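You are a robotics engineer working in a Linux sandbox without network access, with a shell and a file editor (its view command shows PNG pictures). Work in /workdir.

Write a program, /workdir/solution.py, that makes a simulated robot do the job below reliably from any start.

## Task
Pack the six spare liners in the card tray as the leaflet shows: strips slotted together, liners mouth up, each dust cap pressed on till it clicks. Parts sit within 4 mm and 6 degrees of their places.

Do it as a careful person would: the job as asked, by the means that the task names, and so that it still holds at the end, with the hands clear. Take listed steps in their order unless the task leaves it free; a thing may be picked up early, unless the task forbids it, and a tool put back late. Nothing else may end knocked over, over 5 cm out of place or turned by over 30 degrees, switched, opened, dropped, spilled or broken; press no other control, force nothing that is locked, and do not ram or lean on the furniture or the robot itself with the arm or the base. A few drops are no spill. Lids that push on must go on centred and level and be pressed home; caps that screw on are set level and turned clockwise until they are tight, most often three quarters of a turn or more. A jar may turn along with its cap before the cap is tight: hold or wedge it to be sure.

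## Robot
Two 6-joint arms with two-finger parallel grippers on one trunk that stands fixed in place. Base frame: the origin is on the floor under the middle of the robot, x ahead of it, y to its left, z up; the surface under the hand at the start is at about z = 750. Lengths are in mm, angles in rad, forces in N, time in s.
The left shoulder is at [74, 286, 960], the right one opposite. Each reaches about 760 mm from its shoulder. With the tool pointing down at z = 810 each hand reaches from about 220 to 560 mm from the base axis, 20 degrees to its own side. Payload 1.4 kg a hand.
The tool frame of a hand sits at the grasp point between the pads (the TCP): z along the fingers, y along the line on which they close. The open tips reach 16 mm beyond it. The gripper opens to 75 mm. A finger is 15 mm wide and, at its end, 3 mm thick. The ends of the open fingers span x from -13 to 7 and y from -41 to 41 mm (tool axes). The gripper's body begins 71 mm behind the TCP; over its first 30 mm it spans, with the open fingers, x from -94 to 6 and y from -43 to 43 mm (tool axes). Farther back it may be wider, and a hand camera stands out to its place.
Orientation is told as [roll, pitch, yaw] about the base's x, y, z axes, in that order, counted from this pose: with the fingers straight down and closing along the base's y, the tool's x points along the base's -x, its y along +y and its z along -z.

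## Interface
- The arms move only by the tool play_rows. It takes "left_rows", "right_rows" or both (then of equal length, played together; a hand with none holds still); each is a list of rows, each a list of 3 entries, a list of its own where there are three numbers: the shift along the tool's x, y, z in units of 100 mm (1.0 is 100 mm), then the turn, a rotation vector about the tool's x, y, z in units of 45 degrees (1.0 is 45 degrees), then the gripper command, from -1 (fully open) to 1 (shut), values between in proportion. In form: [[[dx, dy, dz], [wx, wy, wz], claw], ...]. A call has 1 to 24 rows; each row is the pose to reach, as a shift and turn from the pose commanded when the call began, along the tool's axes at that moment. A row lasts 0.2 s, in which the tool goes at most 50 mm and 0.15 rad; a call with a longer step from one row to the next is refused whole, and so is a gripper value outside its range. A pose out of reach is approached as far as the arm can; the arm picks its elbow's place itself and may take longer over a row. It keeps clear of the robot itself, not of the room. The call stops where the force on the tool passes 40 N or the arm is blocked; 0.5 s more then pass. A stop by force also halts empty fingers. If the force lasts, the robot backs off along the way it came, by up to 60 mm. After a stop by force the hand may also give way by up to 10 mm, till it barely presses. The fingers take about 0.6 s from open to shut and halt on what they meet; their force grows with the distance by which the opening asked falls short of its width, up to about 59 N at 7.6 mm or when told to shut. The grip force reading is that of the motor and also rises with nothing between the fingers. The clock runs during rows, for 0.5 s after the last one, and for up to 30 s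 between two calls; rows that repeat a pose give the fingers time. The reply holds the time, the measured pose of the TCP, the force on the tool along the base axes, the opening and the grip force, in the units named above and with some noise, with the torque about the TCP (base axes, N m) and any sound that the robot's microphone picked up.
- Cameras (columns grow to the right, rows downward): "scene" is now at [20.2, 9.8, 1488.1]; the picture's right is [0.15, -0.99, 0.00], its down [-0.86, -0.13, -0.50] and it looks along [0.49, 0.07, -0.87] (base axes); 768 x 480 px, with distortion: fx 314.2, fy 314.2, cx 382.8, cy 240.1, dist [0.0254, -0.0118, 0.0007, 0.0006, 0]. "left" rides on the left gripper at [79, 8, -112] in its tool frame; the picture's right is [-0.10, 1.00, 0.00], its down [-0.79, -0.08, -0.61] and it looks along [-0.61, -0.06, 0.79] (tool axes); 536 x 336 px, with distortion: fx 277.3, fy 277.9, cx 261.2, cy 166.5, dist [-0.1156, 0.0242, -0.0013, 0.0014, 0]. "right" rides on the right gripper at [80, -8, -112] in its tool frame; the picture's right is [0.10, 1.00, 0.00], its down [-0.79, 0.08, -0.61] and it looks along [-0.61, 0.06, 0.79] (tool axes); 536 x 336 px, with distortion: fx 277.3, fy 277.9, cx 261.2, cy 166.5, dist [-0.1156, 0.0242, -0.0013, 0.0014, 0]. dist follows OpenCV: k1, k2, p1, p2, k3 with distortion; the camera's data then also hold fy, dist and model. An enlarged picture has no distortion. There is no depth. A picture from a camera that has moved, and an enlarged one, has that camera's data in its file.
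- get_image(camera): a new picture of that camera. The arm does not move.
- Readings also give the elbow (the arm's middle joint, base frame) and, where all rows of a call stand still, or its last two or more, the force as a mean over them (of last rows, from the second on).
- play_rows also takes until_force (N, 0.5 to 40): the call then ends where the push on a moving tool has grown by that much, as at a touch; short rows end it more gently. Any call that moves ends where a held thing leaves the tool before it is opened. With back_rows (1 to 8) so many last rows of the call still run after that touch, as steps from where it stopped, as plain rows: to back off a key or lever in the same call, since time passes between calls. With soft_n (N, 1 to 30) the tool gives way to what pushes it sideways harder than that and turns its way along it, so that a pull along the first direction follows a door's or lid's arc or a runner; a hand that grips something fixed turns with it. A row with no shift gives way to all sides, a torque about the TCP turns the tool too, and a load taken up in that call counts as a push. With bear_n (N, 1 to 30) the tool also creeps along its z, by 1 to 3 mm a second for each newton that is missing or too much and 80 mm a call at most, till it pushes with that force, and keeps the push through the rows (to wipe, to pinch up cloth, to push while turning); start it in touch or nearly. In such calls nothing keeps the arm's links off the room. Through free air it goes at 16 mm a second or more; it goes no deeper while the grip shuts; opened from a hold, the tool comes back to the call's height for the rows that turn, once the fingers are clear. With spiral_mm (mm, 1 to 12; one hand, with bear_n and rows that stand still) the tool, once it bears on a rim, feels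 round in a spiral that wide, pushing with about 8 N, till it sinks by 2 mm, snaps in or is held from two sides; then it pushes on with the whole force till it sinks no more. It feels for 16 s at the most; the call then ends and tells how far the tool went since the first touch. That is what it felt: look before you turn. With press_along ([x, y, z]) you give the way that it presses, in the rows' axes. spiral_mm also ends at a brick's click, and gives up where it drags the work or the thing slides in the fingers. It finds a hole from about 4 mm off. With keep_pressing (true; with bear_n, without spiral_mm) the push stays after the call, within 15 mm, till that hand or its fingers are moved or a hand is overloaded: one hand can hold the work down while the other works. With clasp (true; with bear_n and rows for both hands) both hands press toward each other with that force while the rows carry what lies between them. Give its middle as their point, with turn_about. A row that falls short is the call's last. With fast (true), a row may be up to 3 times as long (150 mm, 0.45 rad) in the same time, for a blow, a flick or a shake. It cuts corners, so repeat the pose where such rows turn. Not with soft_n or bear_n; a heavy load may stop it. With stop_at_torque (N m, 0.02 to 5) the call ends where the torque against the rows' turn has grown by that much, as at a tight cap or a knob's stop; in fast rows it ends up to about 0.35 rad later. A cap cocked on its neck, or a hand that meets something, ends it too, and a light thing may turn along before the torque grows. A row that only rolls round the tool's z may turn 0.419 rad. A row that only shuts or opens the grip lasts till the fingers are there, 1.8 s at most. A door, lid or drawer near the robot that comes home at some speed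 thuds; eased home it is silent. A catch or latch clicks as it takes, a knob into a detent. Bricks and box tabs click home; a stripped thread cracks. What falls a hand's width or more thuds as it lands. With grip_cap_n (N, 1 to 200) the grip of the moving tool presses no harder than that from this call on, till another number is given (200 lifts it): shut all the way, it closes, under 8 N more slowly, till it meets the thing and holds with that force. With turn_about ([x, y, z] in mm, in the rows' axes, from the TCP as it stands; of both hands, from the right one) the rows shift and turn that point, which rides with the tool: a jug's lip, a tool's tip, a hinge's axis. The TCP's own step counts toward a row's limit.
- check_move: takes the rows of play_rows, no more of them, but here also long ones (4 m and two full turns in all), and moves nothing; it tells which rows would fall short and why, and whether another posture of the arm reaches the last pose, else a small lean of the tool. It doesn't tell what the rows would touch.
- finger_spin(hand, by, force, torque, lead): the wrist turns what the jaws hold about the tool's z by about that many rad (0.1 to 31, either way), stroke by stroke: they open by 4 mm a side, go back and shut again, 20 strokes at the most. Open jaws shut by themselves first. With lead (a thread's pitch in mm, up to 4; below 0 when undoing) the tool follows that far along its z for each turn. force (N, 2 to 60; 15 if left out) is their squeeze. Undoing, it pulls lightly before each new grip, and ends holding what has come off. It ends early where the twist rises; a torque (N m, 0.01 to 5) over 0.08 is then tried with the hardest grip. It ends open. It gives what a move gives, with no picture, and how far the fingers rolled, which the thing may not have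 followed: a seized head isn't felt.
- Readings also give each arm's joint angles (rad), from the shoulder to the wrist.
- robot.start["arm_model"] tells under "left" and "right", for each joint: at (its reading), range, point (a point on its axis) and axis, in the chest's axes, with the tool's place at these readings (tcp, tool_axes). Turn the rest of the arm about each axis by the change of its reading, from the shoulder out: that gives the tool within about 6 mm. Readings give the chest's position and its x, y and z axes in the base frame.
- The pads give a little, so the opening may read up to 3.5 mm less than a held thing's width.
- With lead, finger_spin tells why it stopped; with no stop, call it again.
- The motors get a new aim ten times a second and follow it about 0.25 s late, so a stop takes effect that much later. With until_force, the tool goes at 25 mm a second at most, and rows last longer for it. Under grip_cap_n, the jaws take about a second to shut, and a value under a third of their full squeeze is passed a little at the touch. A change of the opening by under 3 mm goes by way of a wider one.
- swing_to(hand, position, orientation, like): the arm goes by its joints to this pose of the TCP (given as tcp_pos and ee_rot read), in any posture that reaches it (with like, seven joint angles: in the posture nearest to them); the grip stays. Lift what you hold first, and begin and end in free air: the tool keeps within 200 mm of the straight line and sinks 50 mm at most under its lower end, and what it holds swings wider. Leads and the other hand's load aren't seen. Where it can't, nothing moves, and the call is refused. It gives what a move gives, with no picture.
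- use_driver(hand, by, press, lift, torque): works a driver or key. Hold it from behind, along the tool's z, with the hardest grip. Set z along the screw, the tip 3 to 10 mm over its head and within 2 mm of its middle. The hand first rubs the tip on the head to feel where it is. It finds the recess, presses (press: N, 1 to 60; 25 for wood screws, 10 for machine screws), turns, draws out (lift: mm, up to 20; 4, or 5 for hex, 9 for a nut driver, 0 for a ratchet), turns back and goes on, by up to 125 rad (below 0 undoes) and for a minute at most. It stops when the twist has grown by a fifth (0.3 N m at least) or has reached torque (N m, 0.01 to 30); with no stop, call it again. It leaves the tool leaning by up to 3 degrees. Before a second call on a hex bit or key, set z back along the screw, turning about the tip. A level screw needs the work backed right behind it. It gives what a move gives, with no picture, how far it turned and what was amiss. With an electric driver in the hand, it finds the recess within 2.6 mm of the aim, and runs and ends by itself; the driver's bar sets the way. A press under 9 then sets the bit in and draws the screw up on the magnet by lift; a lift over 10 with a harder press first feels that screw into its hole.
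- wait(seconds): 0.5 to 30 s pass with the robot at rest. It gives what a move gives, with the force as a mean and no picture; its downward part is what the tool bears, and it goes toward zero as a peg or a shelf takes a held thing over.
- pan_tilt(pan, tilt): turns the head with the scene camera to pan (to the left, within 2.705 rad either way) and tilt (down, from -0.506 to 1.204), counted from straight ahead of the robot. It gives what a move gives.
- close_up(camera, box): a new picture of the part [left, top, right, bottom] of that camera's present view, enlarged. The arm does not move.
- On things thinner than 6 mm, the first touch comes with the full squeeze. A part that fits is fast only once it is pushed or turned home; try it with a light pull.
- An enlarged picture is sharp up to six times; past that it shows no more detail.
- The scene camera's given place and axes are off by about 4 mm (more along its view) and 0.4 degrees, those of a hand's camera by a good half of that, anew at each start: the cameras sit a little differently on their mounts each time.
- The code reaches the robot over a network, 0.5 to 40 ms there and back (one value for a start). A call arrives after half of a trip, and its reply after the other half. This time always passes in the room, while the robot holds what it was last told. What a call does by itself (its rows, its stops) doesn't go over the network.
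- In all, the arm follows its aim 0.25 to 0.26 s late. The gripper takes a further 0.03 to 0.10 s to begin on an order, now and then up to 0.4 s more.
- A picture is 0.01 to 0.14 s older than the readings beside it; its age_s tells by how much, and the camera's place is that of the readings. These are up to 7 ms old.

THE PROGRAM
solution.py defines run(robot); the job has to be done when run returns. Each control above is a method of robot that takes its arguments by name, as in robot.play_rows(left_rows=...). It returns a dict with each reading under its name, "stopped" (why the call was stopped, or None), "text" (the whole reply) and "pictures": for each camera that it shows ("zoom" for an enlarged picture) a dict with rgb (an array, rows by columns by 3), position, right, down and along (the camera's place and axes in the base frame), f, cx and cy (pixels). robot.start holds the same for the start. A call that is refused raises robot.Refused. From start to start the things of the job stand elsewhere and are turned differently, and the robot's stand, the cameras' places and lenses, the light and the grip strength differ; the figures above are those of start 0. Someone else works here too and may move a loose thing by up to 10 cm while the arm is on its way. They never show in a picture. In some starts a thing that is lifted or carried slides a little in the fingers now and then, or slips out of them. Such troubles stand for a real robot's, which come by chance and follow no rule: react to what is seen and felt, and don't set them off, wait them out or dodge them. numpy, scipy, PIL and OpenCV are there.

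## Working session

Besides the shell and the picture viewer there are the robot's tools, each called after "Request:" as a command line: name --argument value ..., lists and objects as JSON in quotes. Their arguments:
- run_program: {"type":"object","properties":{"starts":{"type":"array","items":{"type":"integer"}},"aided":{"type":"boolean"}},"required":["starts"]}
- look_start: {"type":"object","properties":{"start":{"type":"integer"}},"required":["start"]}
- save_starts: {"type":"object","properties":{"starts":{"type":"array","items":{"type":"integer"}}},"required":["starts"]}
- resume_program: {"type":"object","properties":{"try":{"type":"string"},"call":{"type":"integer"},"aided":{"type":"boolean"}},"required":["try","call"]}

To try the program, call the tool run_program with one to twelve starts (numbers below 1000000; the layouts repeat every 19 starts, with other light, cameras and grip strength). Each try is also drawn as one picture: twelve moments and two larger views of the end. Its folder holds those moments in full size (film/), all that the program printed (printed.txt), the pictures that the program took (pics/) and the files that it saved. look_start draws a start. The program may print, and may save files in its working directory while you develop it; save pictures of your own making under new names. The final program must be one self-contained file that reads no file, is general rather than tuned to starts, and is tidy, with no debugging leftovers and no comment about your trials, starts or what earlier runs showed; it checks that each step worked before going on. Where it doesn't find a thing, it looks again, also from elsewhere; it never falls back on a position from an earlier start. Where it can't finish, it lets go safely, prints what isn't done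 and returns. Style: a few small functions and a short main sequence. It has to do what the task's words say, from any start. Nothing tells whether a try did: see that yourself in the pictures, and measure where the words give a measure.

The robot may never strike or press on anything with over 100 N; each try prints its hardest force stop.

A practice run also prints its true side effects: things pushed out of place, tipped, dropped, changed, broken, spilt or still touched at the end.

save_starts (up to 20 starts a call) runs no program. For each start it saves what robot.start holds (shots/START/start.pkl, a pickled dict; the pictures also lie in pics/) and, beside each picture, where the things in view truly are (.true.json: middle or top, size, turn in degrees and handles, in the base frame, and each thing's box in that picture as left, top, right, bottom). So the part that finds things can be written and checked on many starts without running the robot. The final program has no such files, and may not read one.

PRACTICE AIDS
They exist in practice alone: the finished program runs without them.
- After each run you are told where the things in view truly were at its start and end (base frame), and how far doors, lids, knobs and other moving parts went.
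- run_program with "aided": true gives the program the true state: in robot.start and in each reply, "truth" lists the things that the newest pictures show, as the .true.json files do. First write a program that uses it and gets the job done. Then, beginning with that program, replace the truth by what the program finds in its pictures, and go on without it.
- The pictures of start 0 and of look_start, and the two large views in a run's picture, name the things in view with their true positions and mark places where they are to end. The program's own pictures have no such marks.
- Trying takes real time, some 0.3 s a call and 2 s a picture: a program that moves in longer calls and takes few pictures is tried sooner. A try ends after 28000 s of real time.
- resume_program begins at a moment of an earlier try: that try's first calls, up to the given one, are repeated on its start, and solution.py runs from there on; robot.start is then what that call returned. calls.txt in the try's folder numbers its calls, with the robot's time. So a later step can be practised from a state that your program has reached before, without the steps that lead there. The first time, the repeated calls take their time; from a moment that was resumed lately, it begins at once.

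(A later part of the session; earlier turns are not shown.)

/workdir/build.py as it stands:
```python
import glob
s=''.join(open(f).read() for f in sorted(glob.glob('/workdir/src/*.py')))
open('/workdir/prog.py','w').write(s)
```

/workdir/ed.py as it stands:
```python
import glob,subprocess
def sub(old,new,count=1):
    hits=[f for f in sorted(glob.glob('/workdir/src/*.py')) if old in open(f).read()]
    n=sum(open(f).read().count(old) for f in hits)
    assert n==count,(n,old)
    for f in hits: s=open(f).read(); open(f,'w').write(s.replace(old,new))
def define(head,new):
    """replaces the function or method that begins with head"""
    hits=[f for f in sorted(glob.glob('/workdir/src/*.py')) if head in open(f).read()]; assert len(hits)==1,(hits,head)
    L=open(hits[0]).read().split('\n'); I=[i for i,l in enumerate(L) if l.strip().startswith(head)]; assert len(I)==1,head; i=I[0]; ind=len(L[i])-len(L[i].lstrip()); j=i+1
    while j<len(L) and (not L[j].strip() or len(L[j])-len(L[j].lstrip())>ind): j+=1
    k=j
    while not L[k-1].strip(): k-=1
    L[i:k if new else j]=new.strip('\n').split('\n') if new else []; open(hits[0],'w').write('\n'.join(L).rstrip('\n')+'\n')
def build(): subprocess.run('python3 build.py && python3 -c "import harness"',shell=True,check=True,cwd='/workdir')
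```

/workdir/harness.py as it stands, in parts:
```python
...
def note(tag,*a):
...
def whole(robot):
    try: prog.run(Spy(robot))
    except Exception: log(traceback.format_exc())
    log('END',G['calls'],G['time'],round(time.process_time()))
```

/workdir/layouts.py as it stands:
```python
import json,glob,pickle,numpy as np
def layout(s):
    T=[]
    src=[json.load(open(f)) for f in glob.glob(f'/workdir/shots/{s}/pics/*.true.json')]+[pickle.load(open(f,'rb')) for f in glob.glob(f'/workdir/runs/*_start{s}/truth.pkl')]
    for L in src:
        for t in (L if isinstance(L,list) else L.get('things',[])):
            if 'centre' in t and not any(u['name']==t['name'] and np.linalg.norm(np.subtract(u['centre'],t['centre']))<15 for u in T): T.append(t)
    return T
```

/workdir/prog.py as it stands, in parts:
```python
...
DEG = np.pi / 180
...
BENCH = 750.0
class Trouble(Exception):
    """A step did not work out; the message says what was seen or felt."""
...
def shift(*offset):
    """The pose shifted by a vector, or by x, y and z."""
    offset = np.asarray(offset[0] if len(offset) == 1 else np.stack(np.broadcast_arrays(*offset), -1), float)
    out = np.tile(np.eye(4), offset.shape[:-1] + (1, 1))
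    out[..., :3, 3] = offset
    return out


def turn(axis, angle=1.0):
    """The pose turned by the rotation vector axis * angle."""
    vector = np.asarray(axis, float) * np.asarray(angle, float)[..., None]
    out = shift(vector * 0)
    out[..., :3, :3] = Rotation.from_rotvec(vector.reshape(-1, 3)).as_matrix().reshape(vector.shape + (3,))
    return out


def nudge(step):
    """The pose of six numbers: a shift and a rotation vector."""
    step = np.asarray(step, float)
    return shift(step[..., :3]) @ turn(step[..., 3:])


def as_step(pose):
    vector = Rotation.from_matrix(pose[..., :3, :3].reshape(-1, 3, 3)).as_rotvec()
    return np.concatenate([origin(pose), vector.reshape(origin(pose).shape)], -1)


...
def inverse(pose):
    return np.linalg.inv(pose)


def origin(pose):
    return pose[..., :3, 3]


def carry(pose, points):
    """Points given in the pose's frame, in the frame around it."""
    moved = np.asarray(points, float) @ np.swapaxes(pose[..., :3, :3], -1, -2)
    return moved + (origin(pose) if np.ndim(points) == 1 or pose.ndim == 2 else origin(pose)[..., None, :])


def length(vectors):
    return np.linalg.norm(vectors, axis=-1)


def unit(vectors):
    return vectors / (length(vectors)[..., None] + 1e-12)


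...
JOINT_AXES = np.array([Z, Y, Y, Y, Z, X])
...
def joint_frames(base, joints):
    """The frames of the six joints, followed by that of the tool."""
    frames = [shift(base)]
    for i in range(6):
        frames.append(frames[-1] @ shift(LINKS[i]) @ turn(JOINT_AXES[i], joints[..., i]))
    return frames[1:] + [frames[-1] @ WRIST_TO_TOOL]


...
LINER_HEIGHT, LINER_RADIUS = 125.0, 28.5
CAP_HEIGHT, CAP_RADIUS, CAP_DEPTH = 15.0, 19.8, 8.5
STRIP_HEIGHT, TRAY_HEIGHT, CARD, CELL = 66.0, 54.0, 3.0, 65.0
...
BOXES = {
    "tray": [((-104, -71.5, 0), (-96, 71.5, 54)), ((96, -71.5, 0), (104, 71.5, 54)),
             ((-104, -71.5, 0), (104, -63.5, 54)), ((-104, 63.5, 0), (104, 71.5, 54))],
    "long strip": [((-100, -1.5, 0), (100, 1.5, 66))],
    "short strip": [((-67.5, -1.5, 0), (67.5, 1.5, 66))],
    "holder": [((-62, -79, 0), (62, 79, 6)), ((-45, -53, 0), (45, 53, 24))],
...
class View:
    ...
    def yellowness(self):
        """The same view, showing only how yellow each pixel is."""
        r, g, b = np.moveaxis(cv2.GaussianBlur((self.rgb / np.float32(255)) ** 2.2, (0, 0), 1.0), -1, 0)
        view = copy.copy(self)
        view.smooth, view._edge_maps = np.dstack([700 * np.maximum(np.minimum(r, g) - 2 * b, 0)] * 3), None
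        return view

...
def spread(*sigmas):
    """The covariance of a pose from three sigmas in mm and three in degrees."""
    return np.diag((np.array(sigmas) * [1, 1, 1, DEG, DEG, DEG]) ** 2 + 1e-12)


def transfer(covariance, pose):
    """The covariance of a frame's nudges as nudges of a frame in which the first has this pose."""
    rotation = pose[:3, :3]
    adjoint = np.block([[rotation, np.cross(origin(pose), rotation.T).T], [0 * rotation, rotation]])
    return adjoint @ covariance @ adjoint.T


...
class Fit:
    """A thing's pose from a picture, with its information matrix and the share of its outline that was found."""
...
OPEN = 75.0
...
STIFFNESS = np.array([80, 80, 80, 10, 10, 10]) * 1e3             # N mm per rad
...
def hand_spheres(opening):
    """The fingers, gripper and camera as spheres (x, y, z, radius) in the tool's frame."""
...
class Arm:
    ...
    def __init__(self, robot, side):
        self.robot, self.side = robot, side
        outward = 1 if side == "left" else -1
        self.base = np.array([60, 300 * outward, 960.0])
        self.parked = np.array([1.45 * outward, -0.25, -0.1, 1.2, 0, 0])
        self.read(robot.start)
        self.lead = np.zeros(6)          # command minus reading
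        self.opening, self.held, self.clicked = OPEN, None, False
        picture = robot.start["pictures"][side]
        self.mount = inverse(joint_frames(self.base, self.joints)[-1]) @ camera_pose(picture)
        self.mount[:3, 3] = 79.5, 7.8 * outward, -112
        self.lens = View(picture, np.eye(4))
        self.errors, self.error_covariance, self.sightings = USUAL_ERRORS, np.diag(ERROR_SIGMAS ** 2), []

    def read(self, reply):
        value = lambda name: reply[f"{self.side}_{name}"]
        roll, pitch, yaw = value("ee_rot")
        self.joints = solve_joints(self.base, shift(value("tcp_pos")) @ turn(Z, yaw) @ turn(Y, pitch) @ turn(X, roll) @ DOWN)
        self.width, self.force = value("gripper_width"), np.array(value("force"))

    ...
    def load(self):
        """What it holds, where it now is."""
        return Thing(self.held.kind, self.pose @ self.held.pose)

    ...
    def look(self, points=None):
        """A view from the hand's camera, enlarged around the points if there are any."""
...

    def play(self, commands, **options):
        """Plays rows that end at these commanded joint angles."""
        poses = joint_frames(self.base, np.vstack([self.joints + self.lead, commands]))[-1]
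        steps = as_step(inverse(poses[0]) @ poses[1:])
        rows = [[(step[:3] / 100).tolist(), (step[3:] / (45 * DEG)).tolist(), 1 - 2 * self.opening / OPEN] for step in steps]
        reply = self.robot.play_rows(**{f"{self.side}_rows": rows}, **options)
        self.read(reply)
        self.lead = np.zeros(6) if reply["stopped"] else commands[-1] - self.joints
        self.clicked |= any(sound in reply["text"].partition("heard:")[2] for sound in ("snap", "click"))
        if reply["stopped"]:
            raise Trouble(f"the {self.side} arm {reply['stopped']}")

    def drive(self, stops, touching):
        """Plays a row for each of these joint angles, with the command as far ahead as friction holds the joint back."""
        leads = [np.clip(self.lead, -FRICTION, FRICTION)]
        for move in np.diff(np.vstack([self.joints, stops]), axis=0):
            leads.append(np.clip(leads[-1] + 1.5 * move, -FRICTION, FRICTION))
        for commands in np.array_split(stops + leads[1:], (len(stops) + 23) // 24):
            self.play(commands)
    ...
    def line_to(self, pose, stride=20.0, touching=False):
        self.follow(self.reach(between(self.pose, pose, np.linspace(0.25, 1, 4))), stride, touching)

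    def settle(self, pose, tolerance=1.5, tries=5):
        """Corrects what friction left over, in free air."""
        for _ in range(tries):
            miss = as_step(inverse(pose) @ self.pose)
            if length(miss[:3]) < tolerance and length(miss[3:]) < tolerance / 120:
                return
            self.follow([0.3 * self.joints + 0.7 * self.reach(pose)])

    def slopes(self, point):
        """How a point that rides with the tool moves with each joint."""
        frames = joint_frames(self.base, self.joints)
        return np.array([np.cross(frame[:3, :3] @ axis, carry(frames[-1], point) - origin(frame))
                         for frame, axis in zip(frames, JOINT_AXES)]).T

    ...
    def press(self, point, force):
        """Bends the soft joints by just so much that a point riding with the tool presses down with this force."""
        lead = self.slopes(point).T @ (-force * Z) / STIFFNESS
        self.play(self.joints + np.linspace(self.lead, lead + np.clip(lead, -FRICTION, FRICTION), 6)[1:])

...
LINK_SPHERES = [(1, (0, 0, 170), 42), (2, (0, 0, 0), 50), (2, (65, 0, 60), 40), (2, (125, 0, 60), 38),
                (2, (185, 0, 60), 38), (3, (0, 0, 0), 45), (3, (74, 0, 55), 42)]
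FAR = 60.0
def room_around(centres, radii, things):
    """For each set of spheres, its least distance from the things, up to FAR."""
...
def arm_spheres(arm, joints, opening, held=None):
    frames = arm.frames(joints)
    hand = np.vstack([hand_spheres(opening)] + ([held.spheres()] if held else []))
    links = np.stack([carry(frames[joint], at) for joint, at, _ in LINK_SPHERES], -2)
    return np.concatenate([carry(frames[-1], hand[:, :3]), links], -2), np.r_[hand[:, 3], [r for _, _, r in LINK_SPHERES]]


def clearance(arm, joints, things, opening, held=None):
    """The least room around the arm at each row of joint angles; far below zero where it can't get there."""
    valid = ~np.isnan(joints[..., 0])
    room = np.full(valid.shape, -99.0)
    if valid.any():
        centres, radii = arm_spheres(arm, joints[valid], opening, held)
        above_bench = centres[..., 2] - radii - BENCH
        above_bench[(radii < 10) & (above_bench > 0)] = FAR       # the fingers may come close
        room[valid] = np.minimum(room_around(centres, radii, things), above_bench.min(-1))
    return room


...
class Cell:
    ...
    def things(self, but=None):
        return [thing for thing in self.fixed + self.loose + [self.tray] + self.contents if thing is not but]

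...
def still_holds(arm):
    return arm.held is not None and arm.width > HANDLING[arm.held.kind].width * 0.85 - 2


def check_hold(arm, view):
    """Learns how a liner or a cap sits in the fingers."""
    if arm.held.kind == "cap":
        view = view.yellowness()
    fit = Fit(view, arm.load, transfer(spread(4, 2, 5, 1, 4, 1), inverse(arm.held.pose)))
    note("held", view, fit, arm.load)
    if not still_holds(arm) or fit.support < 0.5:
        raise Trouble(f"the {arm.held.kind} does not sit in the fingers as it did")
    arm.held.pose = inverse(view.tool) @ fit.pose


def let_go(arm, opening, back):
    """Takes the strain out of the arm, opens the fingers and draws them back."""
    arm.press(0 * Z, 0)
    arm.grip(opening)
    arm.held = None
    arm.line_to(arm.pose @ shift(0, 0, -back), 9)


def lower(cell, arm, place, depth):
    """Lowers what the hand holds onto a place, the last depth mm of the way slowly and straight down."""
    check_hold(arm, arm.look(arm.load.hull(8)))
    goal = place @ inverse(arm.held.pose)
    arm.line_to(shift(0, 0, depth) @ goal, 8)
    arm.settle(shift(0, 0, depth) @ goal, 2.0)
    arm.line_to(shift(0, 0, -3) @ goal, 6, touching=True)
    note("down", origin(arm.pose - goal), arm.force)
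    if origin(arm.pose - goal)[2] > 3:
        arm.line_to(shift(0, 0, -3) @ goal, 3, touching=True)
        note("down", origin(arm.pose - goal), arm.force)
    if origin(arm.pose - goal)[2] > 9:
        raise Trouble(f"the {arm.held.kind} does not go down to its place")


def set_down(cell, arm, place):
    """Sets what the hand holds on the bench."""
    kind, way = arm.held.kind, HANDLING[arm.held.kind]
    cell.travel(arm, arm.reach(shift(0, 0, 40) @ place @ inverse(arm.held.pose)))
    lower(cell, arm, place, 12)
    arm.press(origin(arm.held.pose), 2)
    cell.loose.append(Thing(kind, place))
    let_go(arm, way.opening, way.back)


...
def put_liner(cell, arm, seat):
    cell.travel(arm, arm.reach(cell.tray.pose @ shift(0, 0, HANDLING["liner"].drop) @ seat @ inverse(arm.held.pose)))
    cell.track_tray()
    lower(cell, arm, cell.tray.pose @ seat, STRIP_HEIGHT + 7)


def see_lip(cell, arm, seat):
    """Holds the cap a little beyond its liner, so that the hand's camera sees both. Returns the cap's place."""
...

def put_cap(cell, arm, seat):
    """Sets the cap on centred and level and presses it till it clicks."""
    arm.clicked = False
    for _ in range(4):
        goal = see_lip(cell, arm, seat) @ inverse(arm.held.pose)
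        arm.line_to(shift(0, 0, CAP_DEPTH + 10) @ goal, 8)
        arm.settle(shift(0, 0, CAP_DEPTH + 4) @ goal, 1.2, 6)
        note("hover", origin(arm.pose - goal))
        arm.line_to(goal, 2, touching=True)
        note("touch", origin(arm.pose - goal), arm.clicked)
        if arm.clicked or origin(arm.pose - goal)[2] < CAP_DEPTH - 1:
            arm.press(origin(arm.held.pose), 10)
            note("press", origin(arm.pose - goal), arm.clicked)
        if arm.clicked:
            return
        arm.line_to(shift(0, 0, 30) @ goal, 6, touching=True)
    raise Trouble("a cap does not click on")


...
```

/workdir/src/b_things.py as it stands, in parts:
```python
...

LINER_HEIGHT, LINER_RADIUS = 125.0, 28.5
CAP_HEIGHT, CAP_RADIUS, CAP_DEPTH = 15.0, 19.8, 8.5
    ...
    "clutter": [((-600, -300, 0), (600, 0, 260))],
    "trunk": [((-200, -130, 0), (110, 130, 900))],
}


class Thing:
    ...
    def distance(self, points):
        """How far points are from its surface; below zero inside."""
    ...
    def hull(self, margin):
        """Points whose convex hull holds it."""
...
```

View /workdir/start0/pics/000_scene.png

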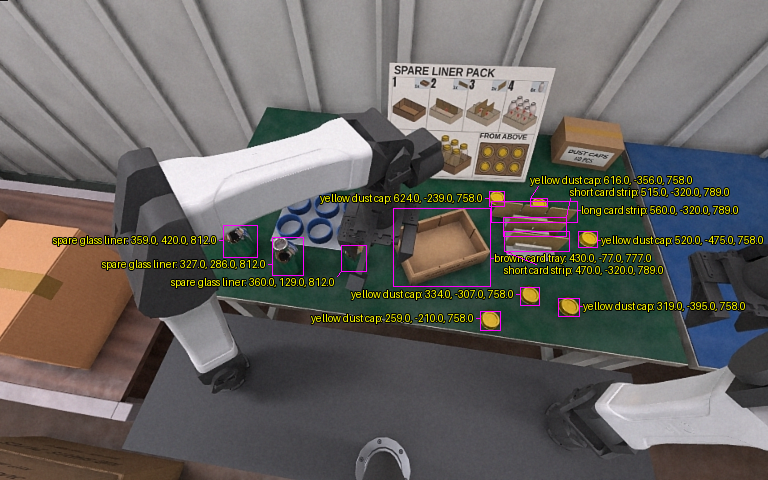

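```bash
cd /workdir && cat > t.py <<'E'
from dev import *
import collections
D=pickle.load(open('runs/029_start13/body.pkl','rb')); print(collections.Counter(d[2] for d in D)); base=np.array([60,-300,960.])
bad=np.array([p[i] for p,i,w in D if 'body' in w]); good=np.vstack([p[:i] for p,i,w in D])
H=hand_spheres(75)
def pts(q): return carry(joint_frames(base,q)[-1],H[:,:3])
def seg(P,a,b):
    a,b=a[...,None,:],b[...,None,:]; t=np.clip(((P-a)*(b-a)).sum(-1)/((b-a)**2).sum(-1),0,1); return length(P-a-t[...,None]*(b-a))
def feats(q):
    P=pts(q); F=joint_frames(base,q)
    f=[seg(P,base-Z*90,base),seg(P,origin(F[1]),origin(F[2]))]
    BOXES['d']=[((-200,-400,-300),(130,400,130))]; f.append(Thing('d',shift(0,0,BENCH)).distance(P))
    return np.stack([(x-H[:,3]).min(-1) for x in f],-1)
B=feats(bad); Gd=feats(good)
for th in ((80,40,35),(85,45,40),(90,50,40),(100,55,45)):
    hit=lambda B:(B<th).any(1); print(th,hit(B).mean(),hit(Gd).sum(),len(Gd))
th=(85,45,40)
print(np.c_[bad[~hit(B)]*10,B[~hit(B)],origin(joint_frames(base,bad[~hit(B)])[-1])].round().astype(int)[:12])
C=np.array([p[i] for p,i,x in D if "can't" in x]); W=origin(joint_frames(base,C)[4])-base; print(np.c_[C*100,length(W[:,:2]),W[:,2]].round().astype(int)[:14])
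W=origin(joint_frames(base,good)[4])-base; print(np.sort(length(W[:,:2]))[:20])
E
python3 t.py
```

```text
Counter({'': 309, "the arm would meet the robot's body": 150, "the arm can't take that pose from this posture": 12, 'the arm would meet the other arm': 10, 'the arm is stretched': 7, 'joint 4 at its end (1 is at the shoulder)': 5, 'joint 6 at its end (1 is at the shoulder)': 4, 'joint 1 at its end (1 is at the shoulder)': 2, 'joint 3 at its end (1 is at the shoulder)': 1})
(80, 40, 35) 0.9133333333333333 285 10821
(85, 45, 40) 0.9333333333333333 343 10821
(90, 50, 40) 0.9333333333333333 359 10821
(100, 55, 45) 0.9333333333333333 442 10821
[[  16   -2   -2   -2   -5   10  478  293  507  113   65 1500]
 [  16   -3    1    0    4    3  383  292  319  -25  109 1327]
 [  16    5   -3   11   -1    8  349  232   82   48  135  984]
 [  10   -3   -5    2    6   10  461  278  503   92  -34 1530]
 [  14    0    4   -2   10   20  358  257  188  -38  123 1156]
 [  13   -1   -6   11   11  -14  446  249  440    7   19 1368]
 [  12   -6    1   -1    5   11  394  293  439   20  -68 1462]
 [  15    4    1    9    8    7  295  189   61  -50   70  979]
 [  16   -6    8   -3    1   -5  276  249  186   62   75 1173]
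 [  15    1    3    5   10    0  243  206  109  -56   71 1025]]
[[ 109  -55  -57  141   58  -62    4  451]
 [-153  -39  -12   56  -33  153  180  411]
 [  89  -53  -60   61   15   36    2  512]
 [-104  -48   -1   -3  -99   90  150  440]
 [  12  -57  -42   13   50   47    7  516]
 [ -13  -54  -53    7    6 -151    9  533]
 [ -72  -49  -71   56   59 -142   10  527]
 [-114   71   -8   15  -47  181  478   54]
 [ 156  -40  -76   -6  -16  -90   14  561]
 [ -65  -53  -59   52  -57  -24    1  516]
 [ 107  -56  -51   57  -93 -106   11  503]
 [  86  -58  -48   17  -16   84   13  522]]
[ 0.5 11.8 12.8 13.3 14.3 14.6 15.3 18.4 19.  20.1 20.2 22.8 24.3 25.  25.4 27.  27.1 29.1 32.7 33.9]
```

```bash
cd /workdir && cat > t.py <<'E'
from ed import *
# load compensation and refusals
sub('''        self.lead = np.zeros(6)          # command minus reading
''','''        self.lead, self.burden = np.zeros((2, 6))     # command minus reading: against friction, and against the load's weight
''')
define("def play(", '''
    def play(self, commands, **options):
        """Plays rows that end at these commanded joint angles."""
        joints = np.vstack([self.joints + self.lead, commands])
        weight = LINER_WEIGHT if self.held and self.held.kind == "liner" else 0
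        burdens = self.slopes(0 * Z, joints)[:, 2] * weight / STIFFNESS
        burdens[0] = self.burden
        poses = joint_frames(self.base, joints + burdens)[-1]
        steps = as_step(inverse(poses[0]) @ poses[1:])
        rows = [[(step[:3] / 100).tolist(), (step[3:] / (45 * DEG)).tolist(), 1 - 2 * self.opening / OPEN] for step in steps]
        reply = self.robot.play_rows(**{f"{self.side}_rows": rows}, **options)
        self.read(reply)
        self.clicked |= any(sound in reply["text"].partition("heard:")[2] for sound in ("snap", "click"))
        self.lead, self.burden = commands[-1] - self.joints, burdens[-1]
        if reply["stopped"] or "out of reach" in reply["text"]:
            self.lead, self.burden = np.zeros((2, 6))
            raise Trouble(f"the {self.side} arm {reply['stopped'] or 'fell short of its aim'}")
''')
define("def slopes(self, point)", '''
    def slopes(self, point, joints=None):
        """How a point that rides with the tool moves with each joint."""
        frames = joint_frames(self.base, self.joints if joints is None else joints)
        return np.stack([np.cross(frame[..., :3, :3] @ axis, carry(frames[-1], point) - origin(frame))
                         for frame, axis in zip(frames, JOINT_AXES)], -1)
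''')
sub("LINER_HEIGHT, LINER_RADIUS = 125.0, 28.5","LINER_HEIGHT, LINER_WEIGHT = 125.0, 2.3")
sub('''    "trunk": [((-200, -130, 0), (110, 130, 900))],
''','''    "trunk": [((-200, -130, 0), (110, 130, 900))],
    "deck": [((-200, -400, 0), (130, 400, 130))],
''')
sub('''def clearance(arm, joints, things, opening, held=None):
    """The least room around the arm at each row of joint angles; far below zero where it can't get there."""
    valid = ~np.isnan(joints[..., 0])
    room = np.full(valid.shape, -99.0)
    if valid.any():
        centres, radii = arm_spheres(arm, joints[valid], opening, held)
        above_bench = centres[..., 2] - radii - BENCH
        above_bench[(radii < 10) & (above_bench > 0)] = FAR       # the fingers may come close
        room[valid] = np.minimum(room_around(centres, radii, things), above_bench.min(-1))
''','''def clear_of_robot(arm, centres, radii):
    """Whether the hand keeps off the deck, the shoulder and the upper arm, and the wrist off the first joint's axis."""
    hand, links, radii = centres[:, :-len(LINK_SPHERES)], centres[:, -len(LINK_SPHERES):], radii[:-len(LINK_SPHERES)]
    gaps = [Thing("deck", shift(0, 0, BENCH)).distance(hand) - 38, length(hand - arm.base + 20 * Z) - 95, length(hand - links[:, :1]) - 75]
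    return (np.min(gaps, 0) > radii).all(-1) & (length(links[:, -2:, :2] - arm.base[:2]) > 60).all(-1)


def clearance(arm, joints, things, opening, held=None):
    """The least room around the arm at each row of joint angles; far below zero where it can't get there."""
    valid = ~np.isnan(joints[..., 0])
    room = np.full(valid.shape, -99.0)
    if valid.any():
        centres, radii = arm_spheres(arm, joints[valid], opening, held)
        above_bench = centres[..., 2] - radii - BENCH
        above_bench[(radii < 10) & (above_bench > 0)] = FAR       # the fingers may come close
        least = np.minimum(room_around(centres, radii, things), above_bench.min(-1))
        room[valid] = np.where(clear_of_robot(arm, centres, radii), least, -99)
''')
define("def check_hold(", '''
def check_hold(arm, view):
    """Learns how a liner or a cap sits in the fingers. A mirroring liner's outline is too faint to trust in small things."""
    is_cap = arm.held.kind == "cap"
    fit = Fit(view.yellowness() if is_cap else view, arm.load, transfer(spread(4, 2, 5, 1, 4, 1), inverse(arm.held.pose)))
    note("held", view, fit, arm.load)
    if not still_holds(arm) or fit.support < 0.5:
        raise Trouble(f"the {arm.held.kind} does not sit in the fingers as it did")
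    slide = as_step(inverse(view.tool) @ fit.pose @ inverse(arm.held.pose))
    note("slide", slide * [1, 1, 1, 57, 57, 57], arm.width)
    if is_cap:
        arm.held.pose = nudge(slide * [1, 1, 1, 0, 1, 0]) @ arm.held.pose
''')
define("def let_go(", '''
def let_go(arm, opening, back):
    """Takes the strain out of the arm, opens the fingers and draws them back."""
    arm.held = None
    arm.press(0 * Z, 0)
    arm.grip(opening)
    arm.line_to(arm.pose @ shift(0, 0, -back), 9)
''')
define("def lower(", '''
def lower(arm, place, heights):
    """Lowers what the hand holds straight onto a place, and makes sure at each height that it has followed."""
    check_hold(arm, arm.look(arm.load.hull(8)))
    goal = place @ inverse(arm.held.pose)
    arm.line_to(shift(0, 0, heights[0]) @ goal, 8)
    arm.settle(shift(0, 0, heights[0]) @ goal, 2.0)
    for height in heights[1:]:
        arm.line_to(shift(0, 0, height) @ goal, 6 if height > 0 else 3, touching=True)
        note("down", height, origin(arm.pose - goal), arm.force)
        if origin(arm.pose - goal)[2] > max(height, 0) + 10:
            raise Trouble(f"the {arm.held.kind} does not go down to its place")
''')
sub("lower(cell, arm, place, 12)","lower(arm, place, (12, -4))")
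sub("lower(cell, arm, cell.tray.pose @ seat, STRIP_HEIGHT + 7)","lower(arm, cell.tray.pose @ seat, (STRIP_HEIGHT + 7, 42, 8, -5))")
define("def put_cap(", '''
def cap_at(arm, offset, height, slant):
    """The tool's pose in the frame of a cap's place, when the cap is off along the tool's x, above the lip and slanted."""
    grip = inverse(arm.held.pose)
    ahead = unit(grip[:3, 0] * [1, 1, 0])
    return shift(offset * ahead + (CAP_DEPTH + height) * Z) @ turn(np.cross(Z, ahead), slant * DEG) @ grip


def put_cap(cell, arm, seat):
    """Draws one side of the cap's rim against the lip, which centres it, then levels the cap and presses till it clicks."""
    arm.clicked = False
    for _ in range(4):
        place = see_lip(cell, arm, seat)
        arm.line_to(place @ cap_at(arm, 4, 12, 10), 8)
        arm.settle(place @ cap_at(arm, 4, 7, 10), 1.3)
        for stage, stride in (((4, -1.5, 10), 2), ((-4, -3, 10), 1), ((0, -4, 0), 4), ((0, -CAP_DEPTH, 0), 2)):
            arm.line_to(place @ cap_at(arm, *stage), stride, touching=True)
            note("stage", stage, origin(inverse(place) @ arm.load.pose), arm.clicked)
        for force in (5, 10):
            if arm.clicked or origin(arm.load.pose - place)[2] < 6:
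                arm.press(origin(arm.held.pose), force)
                note("press", force, origin(inverse(place) @ arm.load.pose), arm.clicked)
            if arm.clicked:
                return
        arm.line_to(place @ cap_at(arm, 0, 22, 0), 6, touching=True)
    raise Trouble("a cap does not click on")
''')
build()
E
python3 t.py; cat > solution.py <<'E'
import sys; sys.path.insert(0,'/workdir')
from harness import *
def run(robot): whole(robot)
E
cp solution.py whole.py; time python3 plan_test.py
```

```text
0: | r0.8/20 | r0.8/20 r0.8/20 | l0.3/45 r0.2/30 l0.2/30 l0.5/40 l0.2/30 l0.2/30 | r0.0/15 r0.0/15 r0.0/15 r0.0/10 r0.2/25 r0.2/25 14s
1: DRAGl0.0[-30, -45]-0 | r2.9/35 | r1.4/40 r1.4/40 BACK0.0 | l0.3/45 l0.3/35 l0.3/30 l0.2/30 l0.2/30 l0.2/30 | l0.0/15 l0.1/20 l0.5/35 r0.5/30 r0.5/35 l2.8/35 19s
2: DRAGl0.0[-60, -60]10 | r2.9/35 | r0.9/30 r1.4/40 BACK0.0 | l0.2/40 l0.3/35 l0.2/30 l0.2/30 l0.2/30 l2.5/65f>290,330 l0.2/30 | l0.2/25 l0.0/15 l0.5/30 r0.5/35 r0.5/35 r0.7/40 22s
3: | r0.6/30 | r1.0/35 r0.8/20 | l0.4/50 l0.3/30 l0.2/30 l0.3/30 l0.2/30 l0.2/30 | l0.2/25 r0.3/25 r0.2/25 r0.1/20 r0.1/20 r0.3/30 17s
4: DRAGl0.0[-30, -15]-10 | r5.6/35 | r1.7/40 r3.8/35 BACK0.0 | l0.2/40 l0.2/30 l1.0/55 l0.3/30 l0.2/30 l0.2/30 | l0.3/30 l0.5/35 l0.3/30 r0.3/30 r0.2/25 l2.7/50 13s
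5: DRAGl0.0[-45, -45]0 | r0.6/30 | r1.6/15 r0.8/20 BACK0.0 | l0.2/35 l0.3/30 l0.3/30 l0.2/30 l0.2/30 l3.4/75f | l0.0/15 l0.1/20 r0.3/30 r0.1/20 r0.1/20 r0.0/15 23s
6: DRAGl0.0[0, 0]-20 | r0.8/20 | r0.8/25 r0.8/20 BACK0.0 | l0.3/45 l0.5/40 l0.3/30 l0.3/30 l0.3/30 l0.2/30 | l0.4/15 r0.3/25 r0.1/20 r0.0/15 r0.0/10 r1.4/40 17s
7: | r0.6/30 | r0.9/30 r0.8/20 | l0.2/35 l0.3/30 l0.2/30 l0.3/30 l0.2/30 l4.9/125f>L301,476 l2.4/55f | l0.0/10 l0.0/5 r0.3/30 r0.2/25 r0.1/20 r0.0/15 22s
8: | r2.7/25 | r0.8/20 r1.5/35 | l0.7/50 l0.3/30 l0.2/30 l0.3/30 l0.3/30 l0.2/30 | r0.3/30 r0.1/20 r0.1/20 r0.0/10 r0.2/25 r3.6/50 17s
9: | r0.1/30 | l3.8/20 r0.8/20 | l0.2/40 l0.3/30 l0.3/30 l0.3/30 l0.2/30 l0.2/30 | l0.0/10 l0.0/15 l0.0/15 r0.2/25 r0.1/20 l0.3/30 22s
10: | l4.7/45 | r1.0/35 r0.8/25 | l0.2/35 l0.3/30 l0.3/30 l0.6/30 l2.2/25f l4.8/95f>L324,479 l2.5/45f>270,490 l0.2/30 | l0.0/10 l0.0/10 l0.0/10 l0.2/25 r0.2/25 l0.4/15 35s
11: DRAGl0.0[-30, -30]-0 | r0.5/40 | r1.1/40 r0.8/25 BACK0.0 | l0.2/40 l0.2/30 l0.2/30 l0.3/30 l0.2/30 l4.7/85f>L324,439 l2.4/55f | l0.1/20 l0.2/25 l0.2/25 r0.4/30 r0.5/35 l1.4/5 26s
12: | r2.8/30 | r4.5/40 r1.7/20 | l0.3/45 l0.2/30 l0.2/30 l0.2/30 l0.2/30 l5.8/125f>L259,364 l2.2/55f | l0.1/20 r0.4/30 r0.3/30 r0.2/25 r0.1/20 r0.0/15 20s
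13: | r0.0/20 | r0.8/20 r0.8/20 | l0.2/35 l0.3/20 l0.3/30 l0.3/30 l0.4/20 l1.1/25 | r0.0/15 r0.0/10 r0.0/10 r0.1/20 r0.0/5 r0.1/5 20s
14: | r2.9/35 | r1.4/45 r1.4/40 | l0.6/50 l0.3/30 l0.6/40 l0.3/30 l0.3/30 l0.2/30 | l0.1/20 l0.2/25 r0.5/35 r0.2/25 l1.5/25 NONE[[739.0, -128.0]] 15s
15: | r0.5/40 | l1.7/45 r0.8/30 | l0.4/50 l0.3/30 l0.9/50 l0.2/30 l0.2/30 l4.6/75f>L324,479 l2.3/55f | l0.0/10 l0.0/10 l0.0/15 r0.3/30 r0.3/30 l4.7/45 23s
16: | r0.8/20 | r0.8/20 r0.8/20 | l0.3/45 l0.3/35 l0.3/35 l0.3/35 l0.2/30 l0.2/30 | r0.1/20 r0.0/15 r0.0/10 r0.0/10 r0.3/5 r2.7/40 16s
17: DRAGl0.0[-45, -30]-0 | r0.6/30 | r0.8/25 r0.8/20 BACK0.0 | l0.2/35 l0.3/35 l0.2/30 l0.3/30 r0.2/30 l4.9/105f>L216,561 l2.4/75f | l0.2/25 l0.0/15 l0.3/30 r0.3/30 r0.2/25 r0.5/35 22s
18: DRAGl0.0[-45, -45]10 | r2.7/25 | NONE[[520.0, -220.0], [565.0, -220.0]] BACK0.0 | l0.3/45 l0.2/35 l0.2/35 l0.0/20 l0.2/30 l2.5/65f>290,370 l0.2/30 | l0.3/30 l0.1/20 l0.2/25 r0.5/35 r0.2/25 r1.9/20 22s
real	3m15.912s
user	6m14.729s
sys	0m10.981s
```

Request:
run_program --starts '[0,3,13,16]' --aided true

```text
start 0: the program ran to its end; ended at 1111 s after 557 calls; force stops 0; side effects: none; picture: runs/030_start0/film.png
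truly, at the start (base frame, mm): brown card tray middle [430.0, -77.0, 777.0], turned -62.0 degrees; long card strip middle [560.0, -320.0, 789.0], turned -90.0 degrees; short card strip middle [470.0, -320.0, 789.0], turned -90.0 degrees; short card strip middle [515.0, -320.0, 789.0], turned -90.0 degrees; spare glass liner middle [683.0, 171.0, 812.0], turned 131.0 degrees; spare glass liner middle [544.0, 430.0, 812.0], turned -168.0 degrees; spare glass liner middle [360.0, 129.0, 812.0], turned 77.0 degrees; spare glass liner middle [618.0, 257.0, 812.0], turned -85.0 degrees; spare glass liner middle [359.0, 420.0, 812.0], turned -69.0 degrees; spare glass liner middle [327.0, 286.0, 812.0], turned -132.0 degrees; yellow dust cap middle [520.0, -475.0, 758.0], turned 81.0 degrees; yellow dust cap middle [616.0, -356.0, 758.0], turned -84.0 degrees; yellow dust cap middle [624.0, -239.0, 758.0], turned 176.0 degrees; yellow dust cap middle [319.0, -395.0, 758.0], turned -61.0 degrees; yellow dust cap middle [334.0, -307.0, 758.0], turned -24.0 degrees; yellow dust cap middle [259.0, -210.0, 758.0], turned -65.0 degrees
truly, at the end (base frame, mm): brown card tray middle [414.0, -94.0, 777.0], turned -69.0 degrees; long card strip middle [414.0, -95.0, 787.0], turned 111.0 degrees; short card strip middle [402.0, -64.0, 787.0], turned 21.0 degrees; short card strip middle [426.0, -125.0, 787.0], turned 21.0 degrees; spare glass liner middle [467.0, -145.0, 816.0], turned 71.0 degrees; spare glass liner middle [382.0, -108.0, 816.0], turned 162.0 degrees; spare glass liner middle [406.0, -167.0, 816.0], turned -37.0 degrees; spare glass liner middle [444.0, -85.0, 816.0], turned -110.0 degrees; spare glass liner middle [421.0, -23.0, 816.0], turned -64.0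 degrees; spare glass liner middle [359.0, -49.0, 816.0], turned 127.0 degrees; yellow dust cap middle [359.0, -49.0, 877.0], turned 57.0 degrees; yellow dust cap middle [382.0, -108.0, 877.0], turned 13.0 degrees; yellow dust cap middle [406.0, -167.0, 877.0], turned 108.0 degrees; yellow dust cap middle [421.0, -23.0, 877.0], turned -10.0 degrees; yellow dust cap middle [444.0, -85.0, 877.0], turned -48.0 degrees; yellow dust cap middle [467.0, -145.0, 877.0], turned 32.0 degrees
Setback: the long strip does not go down to the floor
Setback: the long strip does not go down to the floor
The tray is packed.

start 3: the program ran to its end; ended at 874 s after 433 calls; force stops 0; side effects: lt cap is still touched; picture: runs/030_start3/film.png
truly, at the start (base frame, mm): brown card tray middle [446.0, 33.0, 777.0], turned -89.0 degrees; long card strip middle [560.0, -220.0, 789.0], turned -90.0 degrees; short card strip middle [470.0, -220.0, 789.0], turned -90.0 degrees; short card strip middle [515.0, -220.0, 789.0], turned -90.0 degrees; spare glass liner middle [290.0, 510.0, 812.0], turned 161.0 degrees; spare glass liner middle [291.0, 37.0, 812.0], turned 177.0 degrees; spare glass liner middle [302.0, 342.0, 812.0], turned -174.0 degrees; spare glass liner middle [318.0, 224.0, 812.0], turned -145.0 degrees; spare glass liner middle [698.0, 388.0, 812.0], turned -136.0 degrees; spare glass liner middle [586.0, 70.0, 812.0], turned -116.0 degrees; yellow dust cap middle [267.0, -46.0, 758.0], turned -11.0 degrees; yellow dust cap middle [447.0, -374.0, 758.0], turned 19.0 degrees; yellow dust cap middle [333.0, -240.0, 758.0], turned -100.0 degrees; yellow dust cap middle [594.0, -74.0, 758.0], turned -48.0 degrees; yellow dust cap middle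 [307.0, -124.0, 758.0], turned 64.0 degrees; yellow dust cap middle [316.0, -307.0, 758.0], turned -159.0 degrees
truly, at the end (base frame, mm): brown card tray middle [438.0, 27.0, 777.0], turned -91.0 degrees; long card strip middle [438.0, 28.0, 787.0], turned -91.0 degrees; short card strip middle [439.0, 60.0, 787.0], turned 179.0 degrees; short card strip middle [438.0, -5.0, 787.0], turned 179.0 degrees; spare glass liner middle [407.0, 92.0, 816.0], turned 55.0 degrees; spare glass liner middle [404.0, 31.0, 816.0], turned -95.0 degrees; spare glass liner middle [471.0, 92.0, 816.0], turned -160.0 degrees; spare glass liner middle [402.0, -34.0, 816.0], turned 124.0 degrees; spare glass liner middle [468.0, -36.0, 816.0], turned 165.0 degrees; spare glass liner middle [469.0, 28.0, 816.0], turned -144.0 degrees; yellow dust cap middle [407.0, 92.0, 877.0], turned -11.0 degrees; yellow dust cap middle [401.0, 28.0, 884.0], turned 168.0 degrees; yellow dust cap middle [469.0, 28.0, 877.0], turned -115.0 degrees; yellow dust cap middle [594.0, -74.0, 758.0], turned -48.0 degrees; yellow dust cap middle [471.0, 92.0, 877.0], turned -148.0 degrees; yellow dust cap middle [468.0, -36.0, 877.0], turned 155.0 degrees
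Setback: row 1 steps farther than a row can; nothing moved
Giving up: row 1 steps farther than a row can; nothing moved

start 13: the program ran to its end; ended at 1106 s after 554 calls; force stops 0; side effects: none; picture: runs/030_start13/film.png
truly, at the start (base frame, mm): brown card tray middle [322.0, 21.0, 777.0], turned 174.0 degrees; long card strip middle [510.0, -220.0, 789.0], turned -90.0 degrees; short card strip middle [420.0, -220.0, 789.0], turned -90.0 degrees; short card strip middle [465.0, -220.0, 789.0], turned -90.0 degrees; spare glass liner middle [281.0, 164.0, 812.0], turned 36.0 degrees; spare glass liner middle [485.0, 542.0, 812.0], turned 121.0 degrees; spare glass liner middle [292.0, 312.0, 812.0], turned -175.0 degrees; spare glass liner middle [553.0, 312.0, 812.0], turned 104.0 degrees; spare glass liner middle [592.0, 438.0, 812.0], turned -161.0 degrees; spare glass liner middle [506.0, 115.0, 812.0], turned 149.0 degrees; yellow dust cap middle [267.0, -301.0, 758.0], turned 10.0 degrees; yellow dust cap middle [480.0, -78.0, 758.0], turned -170.0 degrees; yellow dust cap middle [386.0, -113.0, 758.0], turned 169.0 degrees; yellow dust cap middle [350.0, -415.0, 758.0], turned 166.0 degrees; yellow dust cap middle [343.0, -328.0, 758.0], turned -4.0 degrees; yellow dust cap middle [229.0, -209.0, 758.0], turned -165.0 degrees
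truly, at the end (base frame, mm): brown card tray middle [304.0, 7.0, 777.0], turned 174.0 degrees; long card strip middle [304.0, 6.0, 787.0], turned 174.0 degrees; short card strip middle [337.0, 3.0, 787.0], turned -96.0 degrees; short card strip middle [272.0, 10.0, 787.0], turned -96.0 degrees; spare glass liner middle [242.0, 43.0, 816.0], turned 2.0 degrees; spare glass liner middle [240.0, -17.0, 816.0], turned -94.0 degrees; spare glass liner middle [308.0, 40.0, 816.0], turned -154.0 degrees; spare glass liner middle [372.0, 30.0, 816.0], turned 87.0 degrees; spare glass liner middle [368.0, -34.0, 816.0], turned 105.0 degrees; spare glass liner middle [298.0, -29.0, 816.0], turned 97.0 degrees; yellow dust cap middle [242.0, 43.0, 877.0], turned -70.0 degrees; yellow dust cap middle [368.0, -34.0, 877.0], turned 34.0 degrees; yellow dust cap middle [298.0, -29.0, 877.0], turned -168.0 degrees; yellow dust cap middle [372.0, 30.0, 877.0], turned 162.0 degrees; yellow dust cap middle [308.0, 40.0, 877.0], turned -69.0 degrees; yellow dust cap middle [240.0, -17.0, 877.0], turned -170.0 degrees
Setback: a cap does not click on
The tray is packed.

start 16: the program ran to its end; ended at 1022 s after 537 calls; force stops 0; side effects: none; picture: runs/030_start16/film.png
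truly, at the start (base frame, mm): brown card tray middle [439.0, -92.0, 777.0], turned 2.0 degrees; long card strip middle [560.0, -320.0, 789.0], turned -90.0 degrees; short card strip middle [470.0, -320.0, 789.0], turned -90.0 degrees; short card strip middle [515.0, -320.0, 789.0], turned -90.0 degrees; spare glass liner middle [603.0, 73.0, 812.0], turned -85.0 degrees; spare glass liner middle [454.0, 408.0, 812.0], turned 170.0 degrees; spare glass liner middle [304.0, 185.0, 812.0], turned -159.0 degrees; spare glass liner middle [621.0, 354.0, 812.0], turned -67.0 degrees; spare glass liner middle [317.0, 338.0, 812.0], turned -46.0 degrees; spare glass liner middle [455.0, 36.0, 812.0], turned -161.0 degrees; yellow dust cap middle [481.0, -463.0, 758.0], turned -143.0 degrees; yellow dust cap middle [331.0, -210.0, 758.0], turned -91.0 degrees; yellow dust cap middle [267.0, -177.0, 758.0], turned 53.0 degrees; yellow dust cap middle [305.0, 64.0, 758.0], turned -24.0 degrees; yellow dust cap middle [291.0, -69.0, 758.0], turned 17.0 degrees; yellow dust cap middle [347.0, -498.0, 758.0], turned -146.0 degrees
truly, at the end (base frame, mm): brown card tray middle [411.0, -83.0, 777.0], turned -5.0 degrees; long card strip middle [411.0, -82.0, 787.0], turned -5.0 degrees; short card strip middle [444.0, -85.0, 787.0], turned 85.0 degrees; short card strip middle [379.0, -79.0, 787.0], turned -95.0 degrees; spare glass liner middle [478.0, -56.0, 816.0], turned -105.0 degrees; spare glass liner middle [412.0, -48.0, 816.0], turned 43.0 degrees; spare glass liner middle [342.0, -107.0, 816.0], turned 52.0 degrees; spare glass liner middle [474.0, -119.0, 816.0], turned -132.0 degrees; spare glass liner middle [352.0, -43.0, 816.0], turned -51.0 degrees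; spare glass liner middle [406.0, -114.0, 816.0], turned 92.0 degrees; yellow dust cap middle [412.0, -48.0, 877.0], turned -89.0 degrees; yellow dust cap middle [478.0, -56.0, 877.0], turned -21.0 degrees; yellow dust cap middle [406.0, -114.0, 877.0], turned 48.0 degrees; yellow dust cap middle [474.0, -119.0, 877.0], turned 1.0 degrees; yellow dust cap middle [288.0, -68.0, 758.0], turned 19.0 degrees; yellow dust cap middle [352.0, -43.0, 877.0], turned 0.0 degrees
Setback: the short strip does not go down to the floor
Setback: the liner slipped out of the fingers
Setback: no arm can carry the next part
Setback: no arm can carry the next part
Setback: no arm can carry the next part
Setback: no arm can carry the next part
Setback: no arm can carry the next part
Giving up: no arm can carry the next part
```

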